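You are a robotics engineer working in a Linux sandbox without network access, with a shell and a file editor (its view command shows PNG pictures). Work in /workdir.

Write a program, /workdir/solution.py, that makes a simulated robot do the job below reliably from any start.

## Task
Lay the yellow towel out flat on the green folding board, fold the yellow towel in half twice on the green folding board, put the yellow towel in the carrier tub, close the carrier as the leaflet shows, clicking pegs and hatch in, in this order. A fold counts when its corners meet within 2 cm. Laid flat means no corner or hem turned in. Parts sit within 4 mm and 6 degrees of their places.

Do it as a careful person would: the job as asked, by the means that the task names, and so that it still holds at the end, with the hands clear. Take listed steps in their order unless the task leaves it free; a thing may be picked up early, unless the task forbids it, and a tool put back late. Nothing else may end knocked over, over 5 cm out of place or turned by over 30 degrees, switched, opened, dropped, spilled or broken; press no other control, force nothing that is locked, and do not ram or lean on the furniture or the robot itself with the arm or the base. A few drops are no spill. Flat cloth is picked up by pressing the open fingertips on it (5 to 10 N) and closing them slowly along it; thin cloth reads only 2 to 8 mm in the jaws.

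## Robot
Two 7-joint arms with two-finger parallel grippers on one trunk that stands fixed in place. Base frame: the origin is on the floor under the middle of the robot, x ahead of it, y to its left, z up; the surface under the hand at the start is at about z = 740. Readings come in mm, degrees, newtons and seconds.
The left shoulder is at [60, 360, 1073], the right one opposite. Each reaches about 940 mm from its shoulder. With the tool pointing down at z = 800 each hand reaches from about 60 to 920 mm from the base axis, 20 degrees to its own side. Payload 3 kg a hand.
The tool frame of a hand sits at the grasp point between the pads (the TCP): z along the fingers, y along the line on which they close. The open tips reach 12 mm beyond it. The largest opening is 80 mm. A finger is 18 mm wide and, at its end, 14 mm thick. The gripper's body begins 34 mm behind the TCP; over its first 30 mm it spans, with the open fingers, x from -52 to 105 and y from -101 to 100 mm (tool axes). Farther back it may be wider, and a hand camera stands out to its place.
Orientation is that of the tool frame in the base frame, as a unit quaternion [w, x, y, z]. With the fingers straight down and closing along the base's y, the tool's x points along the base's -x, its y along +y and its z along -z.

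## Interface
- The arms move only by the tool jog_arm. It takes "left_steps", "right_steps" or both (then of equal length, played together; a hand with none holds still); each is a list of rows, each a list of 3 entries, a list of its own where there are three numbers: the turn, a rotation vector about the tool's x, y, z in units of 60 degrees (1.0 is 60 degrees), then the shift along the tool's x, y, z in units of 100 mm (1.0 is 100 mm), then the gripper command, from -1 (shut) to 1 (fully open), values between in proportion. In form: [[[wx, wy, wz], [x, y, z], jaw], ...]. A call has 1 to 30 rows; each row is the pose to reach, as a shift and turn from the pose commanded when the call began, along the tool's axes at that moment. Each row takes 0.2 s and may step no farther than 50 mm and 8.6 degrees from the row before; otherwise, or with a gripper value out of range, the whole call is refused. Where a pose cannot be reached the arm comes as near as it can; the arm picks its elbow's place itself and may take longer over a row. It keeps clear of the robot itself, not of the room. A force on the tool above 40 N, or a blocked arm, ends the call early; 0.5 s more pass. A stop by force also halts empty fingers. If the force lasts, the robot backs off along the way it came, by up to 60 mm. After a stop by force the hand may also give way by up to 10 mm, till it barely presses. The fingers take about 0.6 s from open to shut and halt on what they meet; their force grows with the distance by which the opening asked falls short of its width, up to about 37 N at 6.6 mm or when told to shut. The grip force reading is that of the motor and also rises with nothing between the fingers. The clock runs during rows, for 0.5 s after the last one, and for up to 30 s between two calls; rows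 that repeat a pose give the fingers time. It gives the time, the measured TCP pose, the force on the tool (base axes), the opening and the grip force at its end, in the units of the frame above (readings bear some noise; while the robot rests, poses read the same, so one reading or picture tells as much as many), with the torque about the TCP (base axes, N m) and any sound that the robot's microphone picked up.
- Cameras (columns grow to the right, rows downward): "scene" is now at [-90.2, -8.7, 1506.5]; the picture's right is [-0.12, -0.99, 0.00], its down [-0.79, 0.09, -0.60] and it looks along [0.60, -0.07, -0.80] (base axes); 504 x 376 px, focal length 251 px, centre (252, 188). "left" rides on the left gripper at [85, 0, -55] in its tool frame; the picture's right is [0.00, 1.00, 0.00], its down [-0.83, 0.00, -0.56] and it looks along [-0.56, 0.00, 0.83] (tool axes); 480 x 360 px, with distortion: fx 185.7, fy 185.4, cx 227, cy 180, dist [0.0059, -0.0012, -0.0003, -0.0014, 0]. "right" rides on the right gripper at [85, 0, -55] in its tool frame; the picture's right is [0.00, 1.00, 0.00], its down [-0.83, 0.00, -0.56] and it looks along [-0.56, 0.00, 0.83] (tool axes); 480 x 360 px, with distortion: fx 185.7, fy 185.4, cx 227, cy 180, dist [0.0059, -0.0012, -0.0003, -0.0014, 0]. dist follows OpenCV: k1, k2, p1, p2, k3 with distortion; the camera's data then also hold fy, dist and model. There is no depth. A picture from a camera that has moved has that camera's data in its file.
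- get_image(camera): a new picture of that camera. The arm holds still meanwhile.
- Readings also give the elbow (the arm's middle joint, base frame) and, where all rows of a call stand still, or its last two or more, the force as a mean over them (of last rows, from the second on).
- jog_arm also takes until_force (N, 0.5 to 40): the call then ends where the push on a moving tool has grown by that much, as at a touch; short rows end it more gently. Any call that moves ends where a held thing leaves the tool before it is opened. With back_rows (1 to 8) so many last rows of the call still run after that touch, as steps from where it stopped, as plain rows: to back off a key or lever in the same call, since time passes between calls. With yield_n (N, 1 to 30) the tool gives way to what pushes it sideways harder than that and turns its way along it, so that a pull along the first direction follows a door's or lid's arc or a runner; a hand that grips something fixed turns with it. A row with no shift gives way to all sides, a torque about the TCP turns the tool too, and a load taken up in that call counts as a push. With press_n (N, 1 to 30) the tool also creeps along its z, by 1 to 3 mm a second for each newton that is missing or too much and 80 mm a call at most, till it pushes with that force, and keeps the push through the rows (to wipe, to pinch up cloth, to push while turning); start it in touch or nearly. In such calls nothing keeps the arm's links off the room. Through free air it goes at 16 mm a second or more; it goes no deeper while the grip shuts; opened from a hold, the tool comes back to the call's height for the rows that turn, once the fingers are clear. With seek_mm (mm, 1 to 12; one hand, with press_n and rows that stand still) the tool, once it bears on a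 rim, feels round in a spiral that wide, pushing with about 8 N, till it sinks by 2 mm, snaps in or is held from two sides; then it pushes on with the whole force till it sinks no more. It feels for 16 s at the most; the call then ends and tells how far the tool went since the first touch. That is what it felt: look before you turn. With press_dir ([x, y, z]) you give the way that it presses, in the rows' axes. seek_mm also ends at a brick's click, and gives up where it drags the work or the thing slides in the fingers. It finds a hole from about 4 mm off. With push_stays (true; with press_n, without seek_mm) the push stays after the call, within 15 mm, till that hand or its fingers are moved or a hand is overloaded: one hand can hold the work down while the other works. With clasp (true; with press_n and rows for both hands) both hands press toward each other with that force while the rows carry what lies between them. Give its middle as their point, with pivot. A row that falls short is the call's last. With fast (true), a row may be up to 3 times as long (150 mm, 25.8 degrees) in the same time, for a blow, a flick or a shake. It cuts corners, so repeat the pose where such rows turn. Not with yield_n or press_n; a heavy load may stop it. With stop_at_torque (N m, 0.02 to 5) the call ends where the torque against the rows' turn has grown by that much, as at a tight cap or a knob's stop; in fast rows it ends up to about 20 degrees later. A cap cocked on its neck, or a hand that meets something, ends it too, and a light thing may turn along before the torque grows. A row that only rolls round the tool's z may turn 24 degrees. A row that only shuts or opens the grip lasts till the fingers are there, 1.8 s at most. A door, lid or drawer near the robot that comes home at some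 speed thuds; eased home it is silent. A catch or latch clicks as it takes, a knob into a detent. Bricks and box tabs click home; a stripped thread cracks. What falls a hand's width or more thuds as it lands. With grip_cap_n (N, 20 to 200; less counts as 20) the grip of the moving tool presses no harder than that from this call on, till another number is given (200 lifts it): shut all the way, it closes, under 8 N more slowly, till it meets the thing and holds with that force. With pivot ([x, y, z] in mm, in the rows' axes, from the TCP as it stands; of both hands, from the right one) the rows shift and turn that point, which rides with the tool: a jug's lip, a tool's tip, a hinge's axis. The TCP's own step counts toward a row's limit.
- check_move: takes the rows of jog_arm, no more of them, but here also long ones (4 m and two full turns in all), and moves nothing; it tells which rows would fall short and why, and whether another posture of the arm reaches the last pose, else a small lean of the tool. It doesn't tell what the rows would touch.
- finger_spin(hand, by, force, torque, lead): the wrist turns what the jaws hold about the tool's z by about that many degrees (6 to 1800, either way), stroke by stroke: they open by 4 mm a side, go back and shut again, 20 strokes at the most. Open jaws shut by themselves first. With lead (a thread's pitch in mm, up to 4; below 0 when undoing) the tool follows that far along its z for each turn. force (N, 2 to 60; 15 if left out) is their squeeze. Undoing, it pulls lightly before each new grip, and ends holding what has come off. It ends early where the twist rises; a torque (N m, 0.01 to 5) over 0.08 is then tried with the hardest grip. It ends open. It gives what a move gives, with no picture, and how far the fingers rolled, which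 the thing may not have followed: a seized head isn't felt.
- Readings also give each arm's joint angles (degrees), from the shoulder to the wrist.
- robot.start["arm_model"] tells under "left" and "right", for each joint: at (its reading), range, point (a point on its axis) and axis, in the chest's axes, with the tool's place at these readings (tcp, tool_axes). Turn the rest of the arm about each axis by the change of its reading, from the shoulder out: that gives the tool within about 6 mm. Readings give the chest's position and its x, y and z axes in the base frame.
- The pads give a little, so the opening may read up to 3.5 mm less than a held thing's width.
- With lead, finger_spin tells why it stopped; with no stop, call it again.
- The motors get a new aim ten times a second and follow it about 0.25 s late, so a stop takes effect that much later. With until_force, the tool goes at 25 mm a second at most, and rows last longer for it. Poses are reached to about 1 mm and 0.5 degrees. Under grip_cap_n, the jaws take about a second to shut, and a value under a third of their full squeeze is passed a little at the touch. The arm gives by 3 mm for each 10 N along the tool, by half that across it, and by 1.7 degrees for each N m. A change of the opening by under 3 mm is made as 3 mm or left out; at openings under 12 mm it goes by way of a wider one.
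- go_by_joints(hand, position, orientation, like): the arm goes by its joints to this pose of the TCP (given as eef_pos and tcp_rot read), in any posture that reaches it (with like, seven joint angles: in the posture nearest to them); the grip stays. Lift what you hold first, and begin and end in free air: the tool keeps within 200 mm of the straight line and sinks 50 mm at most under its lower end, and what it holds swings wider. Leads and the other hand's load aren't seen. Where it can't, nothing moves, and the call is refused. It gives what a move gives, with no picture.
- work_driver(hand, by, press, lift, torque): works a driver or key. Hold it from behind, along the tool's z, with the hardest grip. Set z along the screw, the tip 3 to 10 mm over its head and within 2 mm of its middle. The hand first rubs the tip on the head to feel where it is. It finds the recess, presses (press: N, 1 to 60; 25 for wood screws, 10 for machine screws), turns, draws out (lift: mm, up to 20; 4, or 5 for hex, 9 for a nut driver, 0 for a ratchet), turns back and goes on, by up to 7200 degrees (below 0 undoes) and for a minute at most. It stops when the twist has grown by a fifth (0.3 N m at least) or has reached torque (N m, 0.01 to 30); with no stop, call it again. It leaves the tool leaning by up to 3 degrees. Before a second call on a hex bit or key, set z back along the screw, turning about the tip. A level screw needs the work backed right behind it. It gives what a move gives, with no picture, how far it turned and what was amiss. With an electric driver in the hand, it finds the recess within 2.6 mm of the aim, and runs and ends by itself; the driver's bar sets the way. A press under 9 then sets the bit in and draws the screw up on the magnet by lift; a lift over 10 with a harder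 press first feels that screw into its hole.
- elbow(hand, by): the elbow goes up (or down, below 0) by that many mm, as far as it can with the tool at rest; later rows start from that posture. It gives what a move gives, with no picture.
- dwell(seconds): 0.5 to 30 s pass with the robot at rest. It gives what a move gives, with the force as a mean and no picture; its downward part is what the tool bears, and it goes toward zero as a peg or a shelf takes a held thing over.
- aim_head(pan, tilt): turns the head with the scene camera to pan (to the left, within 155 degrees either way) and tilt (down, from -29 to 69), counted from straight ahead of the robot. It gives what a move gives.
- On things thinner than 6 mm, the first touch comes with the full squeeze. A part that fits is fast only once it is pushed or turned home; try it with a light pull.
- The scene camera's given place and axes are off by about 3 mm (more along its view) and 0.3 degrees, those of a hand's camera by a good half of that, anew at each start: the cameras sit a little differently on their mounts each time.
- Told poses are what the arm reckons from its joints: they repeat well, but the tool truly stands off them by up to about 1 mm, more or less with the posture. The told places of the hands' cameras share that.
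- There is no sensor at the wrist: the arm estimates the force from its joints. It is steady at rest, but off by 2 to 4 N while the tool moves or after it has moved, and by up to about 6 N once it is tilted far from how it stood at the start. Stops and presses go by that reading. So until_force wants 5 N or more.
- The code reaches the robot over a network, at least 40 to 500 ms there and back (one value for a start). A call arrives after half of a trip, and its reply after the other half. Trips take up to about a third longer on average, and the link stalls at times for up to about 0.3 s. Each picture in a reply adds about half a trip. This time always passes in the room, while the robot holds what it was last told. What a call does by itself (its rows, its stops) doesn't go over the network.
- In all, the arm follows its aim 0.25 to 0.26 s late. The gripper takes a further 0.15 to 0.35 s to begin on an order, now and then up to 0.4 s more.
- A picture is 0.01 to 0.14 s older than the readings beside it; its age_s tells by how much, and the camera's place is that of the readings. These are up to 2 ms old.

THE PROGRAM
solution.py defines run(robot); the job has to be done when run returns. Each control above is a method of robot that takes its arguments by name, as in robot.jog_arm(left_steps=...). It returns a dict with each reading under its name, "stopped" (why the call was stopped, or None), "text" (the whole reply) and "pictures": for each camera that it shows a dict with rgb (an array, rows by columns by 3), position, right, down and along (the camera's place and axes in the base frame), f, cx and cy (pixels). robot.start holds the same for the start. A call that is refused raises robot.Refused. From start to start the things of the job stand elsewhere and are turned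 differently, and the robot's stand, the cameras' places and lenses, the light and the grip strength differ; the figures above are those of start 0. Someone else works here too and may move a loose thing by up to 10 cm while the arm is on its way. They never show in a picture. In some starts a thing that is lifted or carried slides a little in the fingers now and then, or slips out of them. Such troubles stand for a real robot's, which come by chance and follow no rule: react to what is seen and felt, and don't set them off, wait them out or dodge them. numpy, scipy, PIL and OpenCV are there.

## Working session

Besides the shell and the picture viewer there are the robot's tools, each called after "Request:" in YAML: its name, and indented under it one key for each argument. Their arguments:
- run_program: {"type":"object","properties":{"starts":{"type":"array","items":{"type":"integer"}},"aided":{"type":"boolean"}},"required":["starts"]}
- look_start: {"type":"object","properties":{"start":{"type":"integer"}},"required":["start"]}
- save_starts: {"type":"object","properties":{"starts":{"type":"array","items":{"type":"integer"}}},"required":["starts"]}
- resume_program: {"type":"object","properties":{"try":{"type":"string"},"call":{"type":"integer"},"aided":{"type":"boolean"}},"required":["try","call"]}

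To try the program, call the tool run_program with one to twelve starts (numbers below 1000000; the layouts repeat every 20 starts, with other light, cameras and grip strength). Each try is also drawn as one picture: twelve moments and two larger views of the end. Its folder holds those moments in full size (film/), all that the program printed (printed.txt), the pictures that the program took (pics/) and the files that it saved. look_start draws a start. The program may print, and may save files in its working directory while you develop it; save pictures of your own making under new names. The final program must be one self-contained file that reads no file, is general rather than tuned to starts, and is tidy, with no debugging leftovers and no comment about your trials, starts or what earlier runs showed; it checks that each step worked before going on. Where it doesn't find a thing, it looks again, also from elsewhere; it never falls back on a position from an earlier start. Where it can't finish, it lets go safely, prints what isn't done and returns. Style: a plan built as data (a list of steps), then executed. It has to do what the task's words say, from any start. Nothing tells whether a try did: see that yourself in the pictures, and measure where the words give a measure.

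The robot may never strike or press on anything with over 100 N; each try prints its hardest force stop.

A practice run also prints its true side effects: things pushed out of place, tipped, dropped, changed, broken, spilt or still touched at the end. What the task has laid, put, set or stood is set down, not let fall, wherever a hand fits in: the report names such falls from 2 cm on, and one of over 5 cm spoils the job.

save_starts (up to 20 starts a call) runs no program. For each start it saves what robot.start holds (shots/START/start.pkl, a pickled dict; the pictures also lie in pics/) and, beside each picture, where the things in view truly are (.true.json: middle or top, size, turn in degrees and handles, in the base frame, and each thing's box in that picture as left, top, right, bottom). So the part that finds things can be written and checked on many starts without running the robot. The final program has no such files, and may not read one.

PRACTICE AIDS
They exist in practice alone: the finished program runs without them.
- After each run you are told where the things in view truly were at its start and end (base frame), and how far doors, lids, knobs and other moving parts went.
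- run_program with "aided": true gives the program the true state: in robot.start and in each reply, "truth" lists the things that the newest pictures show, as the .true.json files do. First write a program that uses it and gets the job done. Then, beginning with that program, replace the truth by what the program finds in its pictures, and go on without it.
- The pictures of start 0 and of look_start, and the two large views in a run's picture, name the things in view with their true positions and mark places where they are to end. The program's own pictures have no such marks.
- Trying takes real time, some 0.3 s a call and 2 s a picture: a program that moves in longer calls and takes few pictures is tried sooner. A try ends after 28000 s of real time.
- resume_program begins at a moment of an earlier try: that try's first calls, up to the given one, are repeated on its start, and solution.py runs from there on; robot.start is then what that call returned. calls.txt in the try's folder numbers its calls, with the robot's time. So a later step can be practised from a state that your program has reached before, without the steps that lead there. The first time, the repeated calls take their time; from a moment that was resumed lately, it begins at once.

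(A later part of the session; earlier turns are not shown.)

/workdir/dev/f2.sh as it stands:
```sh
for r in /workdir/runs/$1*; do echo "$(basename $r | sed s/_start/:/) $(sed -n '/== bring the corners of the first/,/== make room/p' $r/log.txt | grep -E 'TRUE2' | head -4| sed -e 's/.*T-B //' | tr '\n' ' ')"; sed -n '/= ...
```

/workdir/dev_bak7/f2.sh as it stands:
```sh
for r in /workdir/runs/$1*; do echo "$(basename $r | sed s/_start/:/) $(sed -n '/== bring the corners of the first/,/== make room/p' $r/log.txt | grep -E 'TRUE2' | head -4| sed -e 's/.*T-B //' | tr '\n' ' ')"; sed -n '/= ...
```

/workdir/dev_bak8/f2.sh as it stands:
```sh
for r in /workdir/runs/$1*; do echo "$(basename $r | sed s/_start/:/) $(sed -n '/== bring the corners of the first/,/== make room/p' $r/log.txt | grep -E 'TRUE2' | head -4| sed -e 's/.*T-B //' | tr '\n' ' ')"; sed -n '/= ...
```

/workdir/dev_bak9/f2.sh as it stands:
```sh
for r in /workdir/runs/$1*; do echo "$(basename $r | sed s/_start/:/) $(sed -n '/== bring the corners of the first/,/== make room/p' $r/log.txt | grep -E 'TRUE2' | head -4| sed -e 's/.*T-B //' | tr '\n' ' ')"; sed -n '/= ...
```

Request:
run_program:
  starts: [242,252,253,254,255,256,257,258,259,260,261,262]
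  aided: true

```text
start 242: the program ran to its end; ended at 941 s after 436 calls; force stops 1, the hardest at 40 N; side effects: none; picture: runs/068_start242/film.png
truly, at the start (base frame, mm): yellow towel middle [579.0, 70.0, 764.0], its own corners [[714.0, -64.0, 759.0], [702.0, 240.0, 759.0], [539.0, 103.0, 764.0], [456.0, -63.0, 759.0]], 78% lying open; green folding board top [588.0, 98.0, 756.0], turned 90.0 degrees; carrier tub top [598.0, 428.0, 744.0], turned -90.0 degrees; carrier cover middle [598.0, -237.0, 795.0], turned -90.0 degrees; drinking bottle middle [780.0, 149.0, 757.0], turned 172.0 degrees; cover peg middle [837.0, 356.0, 750.0], turned -93.0 degrees; cover peg middle [813.0, 236.0, 750.0], turned -111.0 degrees; feeding hatch middle [791.0, -150.0, 776.0], turned 93.0 degrees; carrier tub middle [598.0, 428.0, 771.0], turned -90.0 degrees; green folding board middle [588.0, 98.0, 748.0], turned -90.0 degrees; bottle block middle [790.0, -117.0, 757.0], turned -87.0 degrees; peg block middle [785.0, 313.0, 751.0], turned -90.0 degrees
truly, at the end (base frame, mm): yellow towel middle [603.0, 414.0, 766.0], its own corners [[658.0, 497.0, 762.0], [660.0, 488.0, 747.0], [666.0, 490.0, 752.0], [670.0, 495.0, 756.0]], 21% lying open; green folding board top [588.0, 98.0, 756.0], turned 90.0 degrees; carrier cover middle [597.0, 428.0, 848.0], turned -90.0 degrees; drinking bottle middle [682.0, 428.0, 882.0], turned 164.0 degrees; cover peg middle [452.0, 428.0, 802.0], turned -167.0 degrees; feeding hatch middle [517.0, 428.0, 873.0], turned 138.0 degrees
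0 steps left

start 252: the program ran to its end; ended at 1031 s after 451 calls; force stops 4, the hardest at 40 N; side effects: none; picture: runs/068_start252/film.png
truly, at the start (base frame, mm): yellow towel middle [594.0, 55.0, 764.0], its own corners [[730.0, -78.0, 759.0], [715.0, 227.0, 759.0], [554.0, 87.0, 764.0], [472.0, -79.0, 759.0]], 77% lying open; green folding board top [569.0, 47.0, 756.0], turned 90.0 degrees; carrier tub top [598.0, 378.0, 744.0], turned -90.0 degrees; carrier cover middle [594.0, -311.0, 795.0], turned -88.0 degrees; drinking bottle middle [766.0, 85.0, 757.0], turned -18.0 degrees; cover peg middle [833.0, 81.0, 750.0], turned 85.0 degrees; cover peg middle [849.0, 354.0, 750.0], turned 71.0 degrees; feeding hatch middle [807.0, -169.0, 776.0], turned 90.0 degrees; carrier tub middle [598.0, 378.0, 771.0], turned -90.0 degrees; green folding board middle [569.0, 47.0, 748.0], turned -90.0 degrees; bottle block middle [807.0, -136.0, 757.0], turned -90.0 degrees; peg block middle [785.0, 263.0, 751.0], turned -90.0 degrees
truly, at the end (base frame, mm): yellow towel middle [595.0, 370.0, 763.0], its own corners [[670.0, 439.0, 763.0], [654.0, 434.0, 747.0], [676.0, 431.0, 748.0], [678.0, 437.0, 750.0]], 22% lying open; green folding board top [569.0, 47.0, 756.0], turned 90.0 degrees; carrier cover middle [599.0, 379.0, 848.0], turned -90.0 degrees; drinking bottle middle [684.0, 379.0, 882.0], turned -123.0 degrees; cover peg middle [452.0, 379.0, 802.0], turned -171.0 degrees; cover peg middle [744.0, 379.0, 802.0], turned -11.0 degrees; feeding hatch middle [519.0, 379.0, 873.0], turned 126.0 degrees
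Could not fold the towel in half again: the right hand was stopped in row 5 (right hand): the force on the tool passed its limit at 40 N (the readings are from after the stop); the commanded pose is now the measured one.
0 steps left

start 253: the program ran to its end; ended at 795 s after 379 calls; force stops 0; side effects: none; picture: runs/068_start253/film.png
truly, at the start (base frame, mm): yellow towel middle [437.0, -14.0, 764.0], its own corners [[574.0, -147.0, 759.0], [557.0, 158.0, 759.0], [397.0, 18.0, 764.0], [316.0, -149.0, 759.0]], 78% lying open; green folding board top [433.0, 7.0, 756.0], turned 89.0 degrees; carrier tub top [448.0, 328.0, 744.0], turned -90.0 degrees; carrier cover middle [435.0, -386.0, 795.0], turned 175.0 degrees; drinking bottle middle [640.0, -365.0, 757.0], turned -96.0 degrees; cover peg middle [665.0, 61.0, 750.0], turned -74.0 degrees; cover peg middle [638.0, -62.0, 750.0], turned -62.0 degrees; feeding hatch middle [646.0, -242.0, 776.0], turned 94.0 degrees; bottle block middle [644.0, -209.0, 757.0], turned -86.0 degrees; peg block middle [635.0, 213.0, 751.0], turned -90.0 degrees; carrier tub middle [448.0, 328.0, 771.0], turned -90.0 degrees; green folding board middle [433.0, 7.0, 748.0], turned -91.0 degrees; leaflet middle [813.0, -38.0, 873.0], turned -86.0 degrees
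truly, at the end (base frame, mm): yellow towel middle [449.0, 317.0, 759.0], its own corners [[505.0, 401.0, 764.0], [510.0, 391.0, 747.0], [517.0, 394.0, 752.0], [523.0, 399.0, 756.0]], 25% lying open; green folding board top [433.0, 7.0, 756.0], turned 89.0 degrees; carrier cover middle [450.0, 331.0, 848.0], turned -90.0 degrees; drinking bottle middle [535.0, 331.0, 882.0], turned -162.0 degrees; cover peg middle [303.0, 330.0, 802.0], turned 169.0 degrees; feeding hatch middle [370.0, 330.0, 873.0], turned 146.0 degrees
truly, parts that move: door lever turns from 0 (shut) to 40 (open) degrees: -0 at the start, -0 to -0 on the way, -0 at the end
Could not set the cover on the tub: the left hand was stopped (left hand): the held thing left the tool; the commanded pose is now the measured one.
0 steps left

start 254: the program ran to its end; ended at 789 s after 378 calls; force stops 0; side effects: none; picture: runs/068_start254/film.png
truly, at the start (base frame, mm): yellow towel middle [542.0, 79.0, 764.0], its own corners [[674.0, -58.0, 759.0], [667.0, 247.0, 759.0], [502.0, 112.0, 764.0], [416.0, -52.0, 759.0]], 77% lying open; green folding board top [538.0, 98.0, 756.0], turned 90.0 degrees; carrier tub top [548.0, 428.0, 744.0], turned -90.0 degrees; carrier cover middle [537.0, -267.0, 795.0], turned -94.0 degrees; drinking bottle middle [741.0, 155.0, 757.0], turned -9.0 degrees; cover peg middle [783.0, 56.0, 750.0], turned 1.0 degrees; cover peg middle [735.0, -28.0, 750.0], turned -106.0 degrees; feeding hatch middle [757.0, -187.0, 776.0], turned 86.0 degrees; carrier tub middle [548.0, 428.0, 771.0], turned -90.0 degrees; peg block middle [735.0, 313.0, 751.0], turned -90.0 degrees; green folding board middle [538.0, 98.0, 748.0], turned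 -90.0 degrees; bottle block middle [759.0, -154.0, 757.0], turned -94.0 degrees
truly, at the end (base frame, mm): yellow towel middle [549.0, 421.0, 759.0], its own corners [[618.0, 496.0, 761.0], [620.0, 485.0, 747.0], [629.0, 486.0, 751.0], [631.0, 491.0, 756.0]], 25% lying open; green folding board top [538.0, 98.0, 756.0], turned 90.0 degrees; carrier cover middle [550.0, 429.0, 848.0], turned -90.0 degrees; drinking bottle middle [635.0, 429.0, 882.0], turned -152.0 degrees; cover peg middle [403.0, 429.0, 802.0], turned -169.0 degrees; feeding hatch middle [470.0, 429.0, 873.0], turned 130.0 degrees
truly, parts that move: door lever turns from 0 (shut) to 40 (open) degrees: -0 at the start, -0 to -0 on the way, -0 at the end
Could not click the far peg in: the left hand was stopped in row 4 (left hand): the held thing left the tool; the commanded pose is now the measured one.
0 steps left

start 255: the program ran to its end; ended at 750 s after 364 calls; force stops 0; side effects: none; picture: runs/068_start255/film.png
truly, at the start (base frame, mm): yellow towel middle [435.0, -76.0, 764.0], its own corners [[565.0, -215.0, 759.0], [562.0, 90.0, 759.0], [396.0, -42.0, 764.0], [307.0, -206.0, 759.0]], 76% lying open; green folding board top [438.0, -102.0, 756.0], turned 90.0 degrees; carrier tub top [448.0, 228.0, 744.0], turned -90.0 degrees; carrier cover middle [430.0, -466.0, 795.0], turned -90.0 degrees; drinking bottle middle [630.0, -101.0, 757.0], turned 175.0 degrees; cover peg middle [641.0, 229.0, 750.0], turned -73.0 degrees; cover peg middle [636.0, -13.0, 750.0], turned -28.0 degrees; feeding hatch middle [635.0, -350.0, 776.0], turned 90.0 degrees; carrier tub middle [448.0, 228.0, 771.0], turned -90.0 degrees; bottle block middle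 [635.0, -317.0, 757.0], turned -90.0 degrees; peg block middle [635.0, 113.0, 751.0], turned -90.0 degrees; leaflet middle [799.0, -202.0, 873.0], turned -85.0 degrees; green folding board middle [438.0, -102.0, 748.0], turned -90.0 degrees
truly, at the end (base frame, mm): yellow towel middle [444.0, 215.0, 762.0], its own corners [[517.0, 284.0, 766.0], [508.0, 284.0, 747.0], [522.0, 283.0, 751.0], [521.0, 289.0, 756.0]], 23% lying open; green folding board top [438.0, -102.0, 756.0], turned 90.0 degrees; carrier cover middle [447.0, 229.0, 848.0], turned -90.0 degrees; drinking bottle middle [532.0, 229.0, 882.0], turned -55.0 degrees; cover peg middle [302.0, 228.0, 802.0], turned 147.0 degrees; cover peg middle [594.0, 228.0, 802.0], turned -11.0 degrees; feeding hatch middle [367.0, 229.0, 873.0], turned 144.0 degrees
truly, parts that move: door lever turns from 0 (shut) to 40 (open) degrees: -0 at the start, -0 to -0 on the way, -0 at the end
0 steps left

start 256: the program ran to its end; ended at 778 s after 381 calls; force stops 0; side effects: none; picture: runs/068_start256/film.png
truly, at the start (base frame, mm): yellow towel middle [499.0, -77.0, 764.0], its own corners [[635.0, -210.0, 759.0], [620.0, 95.0, 759.0], [459.0, -45.0, 764.0], [378.0, -211.0, 759.0]], 78% lying open; green folding board top [482.0, -107.0, 756.0], turned 89.0 degrees; carrier tub top [498.0, 228.0, 744.0], turned -90.0 degrees; carrier cover middle [493.0, -453.0, 795.0], turned -91.0 degrees; drinking bottle middle [734.0, -164.0, 757.0], turned -4.0 degrees; cover peg middle [710.0, -73.0, 750.0], turned 44.0 degrees; cover peg middle [692.0, 22.0, 750.0], turned -47.0 degrees; feeding hatch middle [685.0, -350.0, 776.0], turned 90.0 degrees; carrier tub middle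 [498.0, 228.0, 771.0], turned -90.0 degrees; bottle block middle [685.0, -317.0, 757.0], turned -90.0 degrees; peg block middle [685.0, 113.0, 751.0], turned -90.0 degrees; green folding board middle [482.0, -107.0, 748.0], turned -91.0 degrees; leaflet middle [849.0, -30.0, 873.0], turned -90.0 degrees
truly, at the end (base frame, mm): yellow towel middle [501.0, 221.0, 761.0], its own corners [[573.0, 290.0, 763.0], [569.0, 284.0, 747.0], [579.0, 285.0, 751.0], [579.0, 289.0, 756.0]], 24% lying open; green folding board top [483.0, -107.0, 756.0], turned 89.0 degrees; carrier cover middle [498.0, 228.0, 848.0], turned -90.0 degrees; drinking bottle middle [583.0, 228.0, 882.0], turned -156.0 degrees; cover peg middle [352.0, 228.0, 802.0], turned -169.0 degrees; feeding hatch middle [418.0, 229.0, 873.0], turned 157.0 degrees
truly, parts that move: door lever turns from 0 (shut) to 40 (open) degrees: -0 at the start, -0 to -0 on the way, -0 at the end
0 steps left

start 257: the program ran to its end; ended at 806 s after 362 calls; force stops 0; side effects: none; picture: runs/068_start257/film.png
truly, at the start (base frame, mm): yellow towel middle [432.0, -8.0, 764.0], its own corners [[563.0, -146.0, 759.0], [558.0, 159.0, 759.0], [392.0, 25.0, 764.0], [305.0, -138.0, 759.0]], 77% lying open; green folding board top [419.0, 1.0, 756.0], turned 91.0 degrees; carrier tub top [448.0, 328.0, 744.0], turned -90.0 degrees; carrier cover middle [430.0, -334.0, 795.0], turned -91.0 degrees; drinking bottle middle [728.0, -259.0, 757.0], turned 53.0 degrees; cover peg middle [619.0, -54.0, 750.0], turned 20.0 degrees; cover peg middle [628.0, 2.0, 750.0], turned -57.0 degrees; feeding hatch middle [635.0, -250.0, 776.0], turned 90.0 degrees; peg block middle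 [635.0, 213.0, 751.0], turned -90.0 degrees; bottle block middle [635.0, -217.0, 757.0], turned -90.0 degrees; carrier tub middle [448.0, 328.0, 771.0], turned -90.0 degrees; green folding board middle [419.0, 1.0, 748.0], turned -89.0 degrees; leaflet middle [818.0, 34.0, 873.0], turned -88.0 degrees
truly, at the end (base frame, mm): yellow towel middle [447.0, 322.0, 758.0], its own corners [[513.0, 399.0, 762.0], [519.0, 391.0, 747.0], [524.0, 390.0, 752.0], [523.0, 397.0, 756.0]], 26% lying open; green folding board top [419.0, 1.0, 756.0], turned 91.0 degrees; carrier cover middle [448.0, 330.0, 848.0], turned -90.0 degrees; drinking bottle middle [533.0, 331.0, 882.0], turned -163.0 degrees; cover peg middle [302.0, 329.0, 802.0], turned -168.0 degrees; feeding hatch middle [368.0, 330.0, 873.0], turned 145.0 degrees
truly, parts that move: door lever turns from 0 (shut) to 40 (open) degrees: -0 at the start, -0 to -0 on the way, -0 at the end
0 steps left

start 258: the program ran to its end; ended at 749 s after 369 calls; force stops 0; side effects: none; picture: runs/068_start258/film.png
truly, at the start (base frame, mm): yellow towel middle [490.0, 47.0, 764.0], its own corners [[628.0, -83.0, 759.0], [608.0, 221.0, 759.0], [449.0, 79.0, 764.0], [371.0, -89.0, 759.0]], 77% lying open; green folding board top [478.0, 46.0, 756.0], turned 91.0 degrees; carrier tub top [498.0, 378.0, 744.0], turned -90.0 degrees; carrier cover middle [498.0, -287.0, 795.0], turned -90.0 degrees; drinking bottle middle [687.0, 54.0, 757.0], turned -3.0 degrees; cover peg middle [669.0, 173.0, 750.0], turned -178.0 degrees; cover peg middle [743.0, 284.0, 750.0], turned -67.0 degrees; feeding hatch middle [721.0, -207.0, 776.0], turned 56.0 degrees; carrier tub middle [498.0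, 378.0, 771.0], turned -90.0 degrees; bottle block middle [739.0, -180.0, 757.0], turned -124.0 degrees; peg block middle [685.0, 263.0, 751.0], turned -90.0 degrees; green folding board middle [478.0, 46.0, 748.0], turned -89.0 degrees
truly, at the end (base frame, mm): yellow towel middle [492.0, 370.0, 761.0], its own corners [[558.0, 448.0, 762.0], [559.0, 440.0, 747.0], [569.0, 440.0, 751.0], [565.0, 446.0, 756.0]], 24% lying open; green folding board top [478.0, 46.0, 756.0], turned 91.0 degrees; carrier cover middle [496.0, 379.0, 848.0], turned -90.0 degrees; drinking bottle middle [581.0, 380.0, 882.0], turned -54.0 degrees; cover peg middle [351.0, 378.0, 802.0], turned -125.0 degrees; feeding hatch middle [416.0, 379.0, 873.0], turned 106.0 degrees
0 steps left

start 259: the program ran to its end; ended at 746 s after 366 calls; force stops 0; side effects: none; picture: runs/068_start259/film.png
truly, at the start (base frame, mm): yellow towel middle [544.0, -45.0, 764.0], its own corners [[680.0, -178.0, 759.0], [665.0, 126.0, 759.0], [504.0, -13.0, 764.0], [422.0, -179.0, 759.0]], 77% lying open; green folding board top [529.0, -61.0, 756.0], turned 90.0 degrees; carrier tub top [548.0, 278.0, 744.0], turned -90.0 degrees; carrier cover middle [536.0, -394.0, 795.0], turned -92.0 degrees; drinking bottle middle [792.0, -394.0, 757.0], turned -50.0 degrees; cover peg middle [743.0, 63.0, 750.0], turned 177.0 degrees; cover peg middle [721.0, -103.0, 750.0], turned -34.0 degrees; feeding hatch middle [735.0, -300.0, 776.0], turned 90.0 degrees; carrier tub middle [548.0, 278.0, 771.0], turned -90.0 degrees; peg block middle [735.0, 163.0, 751.0], turned -90.0 degrees; bottle block middle [735.0, -267.0, 757.0], turned -90.0 degrees; green folding board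 middle [529.0, -61.0, 748.0], turned -90.0 degrees
truly, at the end (base frame, mm): yellow towel middle [547.0, 268.0, 762.0], its own corners [[615.0, 347.0, 761.0], [611.0, 338.0, 747.0], [626.0, 338.0, 751.0], [619.0, 345.0, 755.0]], 23% lying open; green folding board top [529.0, -61.0, 756.0], turned 90.0 degrees; carrier cover middle [548.0, 279.0, 848.0], turned -90.0 degrees; drinking bottle middle [634.0, 279.0, 882.0], turned -162.0 degrees; feeding hatch middle [468.0, 279.0, 873.0], turned 135.0 degrees
0 steps left

start 260: the program ran to its end; ended at 881 s after 436 calls; force stops 0; side effects: none; picture: runs/068_start260/film.png
truly, at the start (base frame, mm): yellow towel middle [444.0, 5.0, 764.0], its own corners [[580.0, -128.0, 759.0], [565.0, 176.0, 759.0], [404.0, 37.0, 764.0], [322.0, -129.0, 759.0]], 77% lying open; green folding board top [422.0, -27.0, 756.0], turned 91.0 degrees; carrier tub top [448.0, 328.0, 744.0], turned -90.0 degrees; carrier cover middle [466.0, -421.0, 795.0], turned 179.0 degrees; drinking bottle middle [643.0, 29.0, 757.0], turned 43.0 degrees; cover peg middle [653.0, 325.0, 750.0], turned 34.0 degrees; cover peg middle [649.0, 112.0, 750.0], turned 96.0 degrees; feeding hatch middle [657.0, -285.0, 776.0], turned 102.0 degrees; bottle block middle [650.0, -253.0, 757.0], turned -78.0 degrees; peg block middle [635.0, 213.0, 751.0], turned -90.0 degrees; green folding board middle [422.0, -27.0, 748.0], turned -89.0 degrees; leaflet middle [813.0, 35.0, 873.0], turned -90.0 degrees; carrier tub middle [448.0, 328.0, 771.0], turned -90.0 degrees
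truly, at the end (base frame, mm): yellow towel middle [446.0, 324.0, 760.0], its own corners [[512.0, 401.0, 762.0], [509.0, 396.0, 747.0], [517.0, 396.0, 752.0], [523.0, 396.0, 758.0]], 25% lying open; green folding board top [422.0, -27.0, 756.0], turned 91.0 degrees; carrier cover middle [447.0, 330.0, 848.0], turned -90.0 degrees; drinking bottle middle [533.0, 331.0, 882.0], turned -65.0 degrees; cover peg middle [302.0, 330.0, 802.0], turned 124.0 degrees; feeding hatch middle [367.0, 330.0, 873.0], turned 144.0 degrees
truly, parts that move: door lever turns from 0 (shut) to 40 (open) degrees: -0 at the start, -0 to -0 on the way, -0 at the end
Could not set the cover on the tub: the right hand was stopped in row 6 (right hand): the held thing left the tool; the commanded pose is now the measured one.
Could not click the far peg in: the peg far does not go in.
0 steps left

start 261: the program ran to its end; ended at 896 s after 379 calls; force stops 0; side effects: none; picture: runs/068_start261/film.png
truly, at the start (base frame, mm): yellow towel middle [541.0, -67.0, 764.0], its own corners [[672.0, -204.0, 759.0], [666.0, 101.0, 759.0], [501.0, -34.0, 764.0], [415.0, -198.0, 759.0]], 77% lying open; green folding board top [533.0, -49.0, 756.0], turned 90.0 degrees; carrier tub top [548.0, 278.0, 744.0], turned -90.0 degrees; carrier cover middle [489.0, -441.0, 795.0], turned -1.0 degrees; drinking bottle middle [801.0, -411.0, 757.0], turned 103.0 degrees; cover peg middle [838.0, 141.0, 750.0], turned 162.0 degrees; cover peg middle [725.0, -133.0, 750.0], turned 121.0 degrees; feeding hatch middle [745.0, -279.0, 776.0], turned 97.0 degrees; peg block middle [735.0, 163.0, 751.0], turned -90.0 degrees; carrier tub middle [548.0, 278.0, 771.0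], turned -90.0 degrees; green folding board middle [533.0, -49.0, 748.0], turned -90.0 degrees; bottle block middle [741.0, -246.0, 757.0], turned -83.0 degrees; leaflet middle [912.0, -125.0, 873.0], turned -95.0 degrees
truly, at the end (base frame, mm): yellow towel middle [552.0, 268.0, 764.0], its own corners [[609.0, 348.0, 766.0], [614.0, 342.0, 747.0], [625.0, 341.0, 753.0], [617.0, 349.0, 756.0]], 23% lying open; green folding board top [533.0, -49.0, 756.0], turned 90.0 degrees; carrier cover middle [548.0, 279.0, 848.0], turned -90.0 degrees; drinking bottle middle [633.0, 279.0, 882.0], turned -163.0 degrees; cover peg middle [402.0, 279.0, 802.0], turned 169.0 degrees; feeding hatch middle [468.0, 279.0, 873.0], turned 137.0 degrees
Could not set the cover on the tub: the right hand was stopped in row 7 (right hand): the held thing left the tool; the commanded pose is now the measured one.
0 steps left

start 262: the program ran to its end; ended at 831 s after 407 calls; force stops 0; side effects: none; picture: runs/068_start262/film.png
truly, at the start (base frame, mm): yellow towel middle [579.0, 70.0, 764.0], its own corners [[714.0, -65.0, 759.0], [702.0, 240.0, 759.0], [539.0, 103.0, 764.0], [456.0, -63.0, 759.0]], 78% lying open; green folding board top [588.0, 98.0, 756.0], turned 90.0 degrees; carrier tub top [598.0, 428.0, 744.0], turned -90.0 degrees; carrier cover middle [598.0, -237.0, 795.0], turned -90.0 degrees; drinking bottle middle [780.0, 149.0, 757.0], turned 172.0 degrees; cover peg middle [837.0, 356.0, 750.0], turned -93.0 degrees; cover peg middle [814.0, 235.0, 750.0], turned -111.0 degrees; feeding hatch middle [791.0, -150.0, 776.0], turned 93.0 degrees; carrier tub middle [598.0, 428.0, 771.0], turned -90.0 degrees; green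 folding board middle [588.0, 98.0, 748.0], turned -90.0 degrees; peg block middle [785.0, 313.0, 751.0], turned -90.0 degrees
truly, at the end (base frame, mm): yellow towel middle [596.0, 419.0, 761.0], its own corners [[664.0, 497.0, 762.0], [664.0, 490.0, 747.0], [672.0, 491.0, 751.0], [676.0, 496.0, 755.0]], 24% lying open; green folding board top [588.0, 98.0, 756.0], turned 90.0 degrees; carrier cover middle [597.0, 428.0, 848.0], turned -90.0 degrees; drinking bottle middle [682.0, 428.0, 882.0], turned 165.0 degrees; feeding hatch middle [517.0, 427.0, 873.0], turned 147.0 degrees
0 steps left
```

```bash
cd /workdir/dev; sh f2.sh 068 2>/dev/null | grep -E "^068|tub"; grep -n -E "^==|TRUE[24]|LAYERS|AIM|TOP|TROUBLE|STOW|40 N|PULL|CORNER|FLAP|DRAW" ../runs/068_start252/log.txt | cut -c1-190 | sed -n 1,60p; grep -n -B3 "40 N" ../runs/068_start242/log.txt | cut -c1-170
```

```text
068:242 [[-11,2],[-3,6]] [[0,9],[1,11]] 
   tub TL [6,2,5] TR [10,7,9] BR [-2,9,15] GAP 12.2 left 12.9 
068:252 [[1,7],[1,10]] [[13,6],[3,9]] [[-1,10],[2,11]] [[-2,9],[-2,8]] 
   tub TL [21,-3,1] TR [24,3,3] BR [16,4,16] GAP 24.2 left 12.1 
068:253 [[-9,8],[-4,9]] [[2,11],[0,12]] 
   tub TL [6,3,5] TR [12,8,9] BR [-6,10,17] GAP 18.1 left 12.9 
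068:254 [[-7,8],[-8,12]] [[2,11],[-3,13]] 
   tub TL [9,1,4] TR [11,6,9] BR [-2,11,14] GAP 14.9 left 11.8 
068:255 [[-6,6],[-9,10]] [[4,11],[-3,13]] 
   tub TL [14,-2,4] TR [13,4,9] BR [9,-1,19] GAP 14.1 right 12.0 
068:256 [[-7,3],[-1,7]] [[6,9],[5,10]] 
   tub TL [10,1,4] TR [10,4,9] BR [4,6,16] GAP 10.8 left 12.4 
068:257 [[-6,5],[-4,10]] [[5,10],[0,13]] 
   tub TL [6,0,5] TR [5,6,9] BR [-5,8,15] GAP 13.6 left 11.8 
068:258 [[-13,4],[-4,8]] [[-1,8],[0,12]] 
   tub TL [9,0,4] TR [5,5,9] BR [-1,8,15] GAP 12.8 left 12.2 
068:259 [[-11,5],[-2,8]] [[1,10],[1,12]] 
   tub TL [15,-1,4] TR [8,7,8] BR [4,8,14] GAP 15.0 left 13.4 
068:260 [[-14,0],[-2,8]] [[0,4],[3,11]] 
   tub TL [8,0,5] TR [15,0,11] BR [3,5,15] GAP 15.0 left 12.7 
068:261 [[8,8],[-11,15]] [[17,7],[-4,14]] [[4,8],[-4,14]] 
   tub TL [11,-1,6] TR [3,7,9] BR [-5,6,19] GAP 17.5 left 11.7 
068:262 [[-8,6],[-3,8]] [[1,10],[2,11]] 
   tub TL [8,1,4] TR [12,6,8] BR [0,7,15] GAP 13.4 left 11.5 
1:== find the things 0
11:== lay the towel out flat on the board 9
18:FLAP [550.7,88.,759.7] [459.2,225.3,759.7]
39:DRAW 2 1 [-38.1,0.,0.]
96:CORNER 2 2 46.0
115:CORNER 1 1 15.8
133:CORNER 3 3 15.2
147:== fold the towel in half 123
169:== bring the corners of the first fold together 137
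178:   TRUE2 B [[511,251],[492,-108]] T-B [[1,7],[1,10]]
179:LAYERS [510.6,251.7] 0.0 10.0 [486.6,-89.6] 0.0 12.3
203:   TRUE2 B [[512,251],[493,-107]] T-B [[13,6],[3,9]]
204:LAYERS [521.7,250.1] 14.0 10.4 [492.1,-94.] 0.0 9.4
227:   TRUE2 B [[512,251],[493,-107]] T-B [[-1,10],[2,11]]
228:LAYERS [510.5,254.4] 0.0 9.3 [492.,-92.9] 0.0 10.9
229:== make room for the second fold 179
235:== fold the towel in half again 184
236:AIM [510.5,254.4] 0.0 [510.4,252.4]
244:    | stopped in row 5 (right hand): the force on the tool passed its limit at 40 N (the readings are from after the stop); the commanded pose is now the measured one
245:TROUBLE Trouble('the right hand was stopped in row 5 (right hand): the force on the tool passed its limit at 40 N (the readings are from after the stop); the commanded pose is now the me
250:== bring the corners of the first fold together 195
258:   TRUE2 B [[524,249],[494,-105]] T-B [[-2,9],[-2,8]]
259:LAYERS [521.7,252.9] 0.0 9.6 [488.,-93.7] 0.0 6.6
283:   TRUE2 B [[527,249],[493,-105]] T-B [[9,13],[3,14]]
284:LAYERS [533.1,256.4] 8.5 10.1 [493.7,-88.8] 0.0 10.8
285:== make room for the second fold 219
291:== fold the towel in half again 224
292:AIM [533.1,256.4] 8.5 [528.6,254.9]
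303:== bring the corners of the second fold together 234
312:   TRUE4 BL [527,250,759] TL [5,12,7] TR [2,18,12] BR [-5,9,16] GAP 18.1
313:TOP [523.8,257.,778.] 5.2 11.6 miss [4.8,-2.1,0.] crease [642.5,236.,790.] [2.7,14.2,0.]
314:== put the towel in the tub 241
321:   TRUE4 BL [527,250,759] TL [5,12,7] TR [2,18,12] BR [-5,9,16] GAP 18.1
328:    | stopped in row 5 (left hand): the force on the tool passed its limit at 40 N (the readings are from after the stop); the commanded pose is now the measured one
330:    | stopped in row 4 (left hand): the force on the tool passed its limit at 40 N (the readings are from after the stop); the commanded pose is now the measured one
332:    | stopped in row 3 (left hand): the force on the tool passed its limit at 40 N (the readings are from after the stop); the commanded pose is now the measured one
334:STOW 94.1 [626.7,308.6,868.1] [627.1,398.6,777.] left 12.1
337:   TRUE4 BL [543,235,768] TL [2,19,1] TR [-1,24,10] BR [-2,15,17] GAP 24.0
346:   TRUE4 BL [655,414,767] TL [16,3,3] TR [19,0,12] BR [10,-3,17] GAP 19.0
353:   TRUE4 BL [654,434,747] TL [21,-3,1] TR [24,3,3] BR [16,4,16] GAP 24.2
354:== see that the towel lies in the tub 267
361:   TRUE4 BL [654,434,747] TL [21,-3,1] TR [24,3,3] BR [16,4,16] GAP 24.2
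363:== set the cover on the tub 272
394:== click the near peg in 296
449:== click the far peg in 336
502:== click the hatch in 375
541:== stand the bottle in the cover 402
601:== take the hands away 450
261-#206 t455 jog l [536.7,255.3,780.5] F [-1,-1,-1] op 63.6 g 0 J [12,24,-2,144,-15,1,-69]  
262-#207 t457 jog l [537.2,255.5,776.6] F [-3,1,6] op 63.6 g 0 J [12,25,-2,144,-15,1,-69]  {'press_n': 7}
263-#208 t458 jog l [536.6,254.8,777.2] F [-1,0,1] op 60.7 g 0 J [14,25,-3,144,-15,0,-68]  {'press_n': 7}
264:    | stopped in row 3 (left hand): the force on the tool passed its limit at 40 N (the readings are from after the stop); the commanded pose is now the measured one
```

```bash
cd /workdir/runs; sed -n '11,146p' 068_start252/log.txt | grep -E "SHAPE|TRUE1|FLAP|DRAW|CORNER|PULL|press_n" | cut -c1-150; sed -n '236,250p;322,336p' 068_start252/log.txt | cut -c1-150; cd ../dev; grep -n "def Outline\|hidden" p2_camera.py | head
```

```text
SHAPE [[466,129],[472,-79],[748,-67],[717,223]] len [208,276,292,268] blunt [2.9,1.1,1.1,1.7] hid 0.0 area 72.3
   TRUE1 [[554,87],[472,-79],[730,-78],[715,227]] z 764.0 794.0 77.0
FLAP [550.7,88.,759.7] [459.2,225.3,759.7]
#21 t53 jog r [544.,98.,774.5] F [-2,-2,6] op 34.4 g 0 J [48,45,-5,98,6,37,6]  {'press_n': 6}
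#22 t57 jog r [543.2,100.6,774.4] F [-2,3,6] op 2.6 g 33 J [48,45,-5,98,6,36,6]  {'press_n': 6}
SHAPE [[460,234],[472,-77],[744,-69],[721,224]] len [312,272,294,262] blunt [1.2,1.1,1.,1.4] hid 0.0 area 80.9
   TRUE1 [[462,229],[473,-79],[730,-78],[715,226]] z 766.0 793.0 86.0
DRAW 2 1 [-38.1,0.,0.]
#39 t97 jog r [511.2,-39.3,772.] F [-2,-2,8] op 43.6 g 0 J [34,32,2,125,-2,24,-53]  {'press_n': 7}
#40 t106 jog r [511.3,-39.3,771.9] F [0,0,7] op 4.8 g 11 J [34,32,2,125,-2,23,-53]  {'press_n': 7}
SHAPE [[458,231],[467,-93],[683,-98],[721,221]] len [325,216,322,262] blunt [1.2,0.9,1.2,1.4] hid 0.0 area 79.3
   TRUE1 [[462,229],[474,-79],[683,-97],[716,224]] z 766.0 789.0 85.0
#58 t150 jog r [468.8,221.1,771.8] F [0,-2,7] op 0.0 g 31 J [50,52,6,85,-7,43,-74]  {'press_n': 6}
SHAPE [[457,236],[469,-92],[683,-98],[721,221]] len [328,215,321,264] blunt [1.1,0.9,1.2,1.4] hid 0.0 area 79.8
   TRUE1 [[459,232],[474,-79],[683,-97],[716,224]] z 764.0 789.0 86.0
#74 t188 jog r [480.,-82.,772.7] F [1,-1,6] op 0.0 g 31 J [36,27,-2,135,3,18,-11]  {'press_n': 6}
SHAPE [[457,235],[445,-110],[657,-127],[721,210]] len [344,212,343,265] blunt [1.1,1.,1.1,1.4] hid 0.0 area 81.2
   TRUE1 [[459,232],[443,-94],[657,-126],[716,213]] z 764.0 786.0 88.0
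CORNER 2 2 46.0
#89 t221 jog r [633.6,-100.,772.4] F [-2,-1,6] op 8.0 g 0 J [26,40,-1,107,2,32,-22]  {'press_n': 6}
#90 t224 jog r [678.5,-102.6,771.8] F [-7,-1,8] op 8.0 g 0 J [24,46,-1,97,2,38,-23]  {'press_n': 6}
SHAPE [[458,235],[441,-105],[701,-129],[715,212]] len [340,261,341,258] blunt [1.1,1.1,1.1,1.7] hid 0.0 area 85.5
   TRUE1 [[459,232],[443,-103],[701,-127],[716,214]] z 764.0 780.0 93.0
CORNER 1 1 15.8
#104 t254 jog r [468.7,-80.8,772.5] F [-1,-2,6] op 8.0 g 0 J [32,26,2,137,-2,17,-54]  {'press_n': 6}
#105 t256 jog r [468.3,-94.2,772.4] F [1,5,4] op 8.0 g 1 J [31,25,2,138,-2,16,-56]  {'press_n': 6}
SHAPE [[457,234],[442,-120],[701,-129],[721,212]] len [354,259,341,265] blunt [1.1,1.1,1.1,1.3] hid 0.0 area 87.1
   TRUE1 [[459,232],[444,-118],[701,-127],[716,214]] z 764.0 769.0 94.0
CORNER 3 3 15.2
#117 t280 jog l [694.5,187.9,772.2] F [-2,1,6] op 7.8 g 0 J [13,44,2,100,-3,36,-73]  {'press_n': 6}
#118 t281 jog l [695.8,199.2,772.] F [-1,-7,6] op 7.8 g 0 J [12,44,3,101,-3,35,-74]  {'press_n': 6}
SHAPE [[458,235],[443,-119],[701,-128],[715,224]] len [354,258,352,257] blunt [1.1,1.1,1.1,1.7] hid 0.0 area 87.6
   TRUE1 [[460,232],[444,-118],[702,-127],[715,225]] z 764.0 769.0 95.0
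AIM [510.5,254.4] 0.0 [510.4,252.4]
#185 t431 jog r [633.1,-309.2,949.7] F [0,-2,2] op 60.0 g 0 J [7,34,-4,86,4,95,3]  
#186 t436 go_ r [546.1,-86.9,908.] F [3,-1,0] op 60.0 g 0 J [10,15,18,128,1,35,-150]  
#187 t437 jog r [546.8,-86.2,821.8] F [1,0,-1] op 60.0 g 0 J [12,26,16,127,-4,25,-147]  
#188 t439 jog r [545.8,-87.1,776.4] F [1,0,1] op 60.0 g 0 J [14,32,13,126,-5,20,-147]  
#189 t441 jog r [546.1,-86.1,772.8] F [0,-1,6] op 59.8 g 0 J [15,33,13,126,-5,20,-147]  {'press_n': 7}
#190 t455 jog r [547.8,-67.6,772.4] F [1,-2,6] op 8.2 g 20 J [7,35,21,126,-1,15,-152]  {'press_n': 7}
#191 t457 jog r [547.6,-59.3,781.] F [1,-2,2] op 7.3 g 15 J [18,33,12,123,-7,23,-142]  
    | stopped in row 5 (right hand): the force on the tool passed its limit at 40 N (the readings are from after the stop); the commanded pose is now 
TROUBLE Trouble('the right hand was stopped in row 5 (right hand): the force on the tool passed its limit at 40 N (the readings are from after the sto
#192 t458 jog r [547.7,-60.,780.5] F [1,-2,2] op 7.3 g 15 J [18,33,12,123,-7,23,-143]  {'until_force': 8}
#193 t464 jog r [547.3,-62.2,778.8] F [0,0,1] op 40.4 g 0 J [18,33,12,123,-7,22,-142]  
#194 t466 jog r [547.6,-62.1,848.8] F [1,0,-1] op 40.4 g 0 J [15,24,15,125,-4,30,-143]  
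#195 t467 jog r [547.8,-61.8,879.1] F [0,-1,0] op 40.4 g 0 J [14,20,16,125,-3,33,-144]  
== bring the corners of the first fold together 195
#247 t580 jog l [623.4,166.7,891.8] F [0,1,-2] op 63.8 g 0 J [22,30,-5,101,9,66,12]  
#248 t583 go_ l [531.7,211.8,911.6] F [1,-1,-2] op 63.8 g 0 J [26,3,-8,146,-3,20,100]  
#249 t584 jog l [531.1,211.8,826.9] F [0,1,-1] op 63.8 g 0 J [24,17,-5,145,2,7,96]  
#250 t586 jog l [532.1,212.4,780.6] F [0,1,-1] op 63.8 g 0 J [23,25,-4,143,4,2,95]  
#251 t588 jog l [533.,211.8,776.6] F [-3,3,8] op 63.6 g 0 J [22,26,-4,142,4,2,95]  {'press_n': 7}
#252 t590 jog l [537.2,210.9,777.3] F [0,2,0] op 45.8 g 1 J [23,26,-4,143,4,-2,94]  {'press_n': 7}
    | stopped in row 5 (left hand): the force on the tool passed its limit at 40 N (the readings are from after the stop); the commanded pose is now t
#253 t591 jog l [541.8,210.6,777.] F [-1,1,1] op 31.9 g 1 J [23,27,-4,143,4,-5,94]  {'press_n': 7}
    | stopped in row 4 (left hand): the force on the tool passed its limit at 40 N (the readings are from after the stop); the commanded pose is now t
#254 t592 jog l [544.9,209.9,777.7] F [0,0,2] op 22.0 g 3 J [23,28,-4,144,4,-10,94]  {'press_n': 7}
    | stopped in row 3 (left hand): the force on the tool passed its limit at 40 N (the readings are from after the stop); the commanded pose is now t
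#255 t595 jog l [550.3,208.4,777.3] F [-3,1,6] op 12.1 g 39 J [24,29,-5,143,5,-11,95]  {'press_n': 7}
STOW 94.1 [626.7,308.6,868.1] [627.1,398.6,777.] left 12.1
#256 picture left
SNAP shut
```

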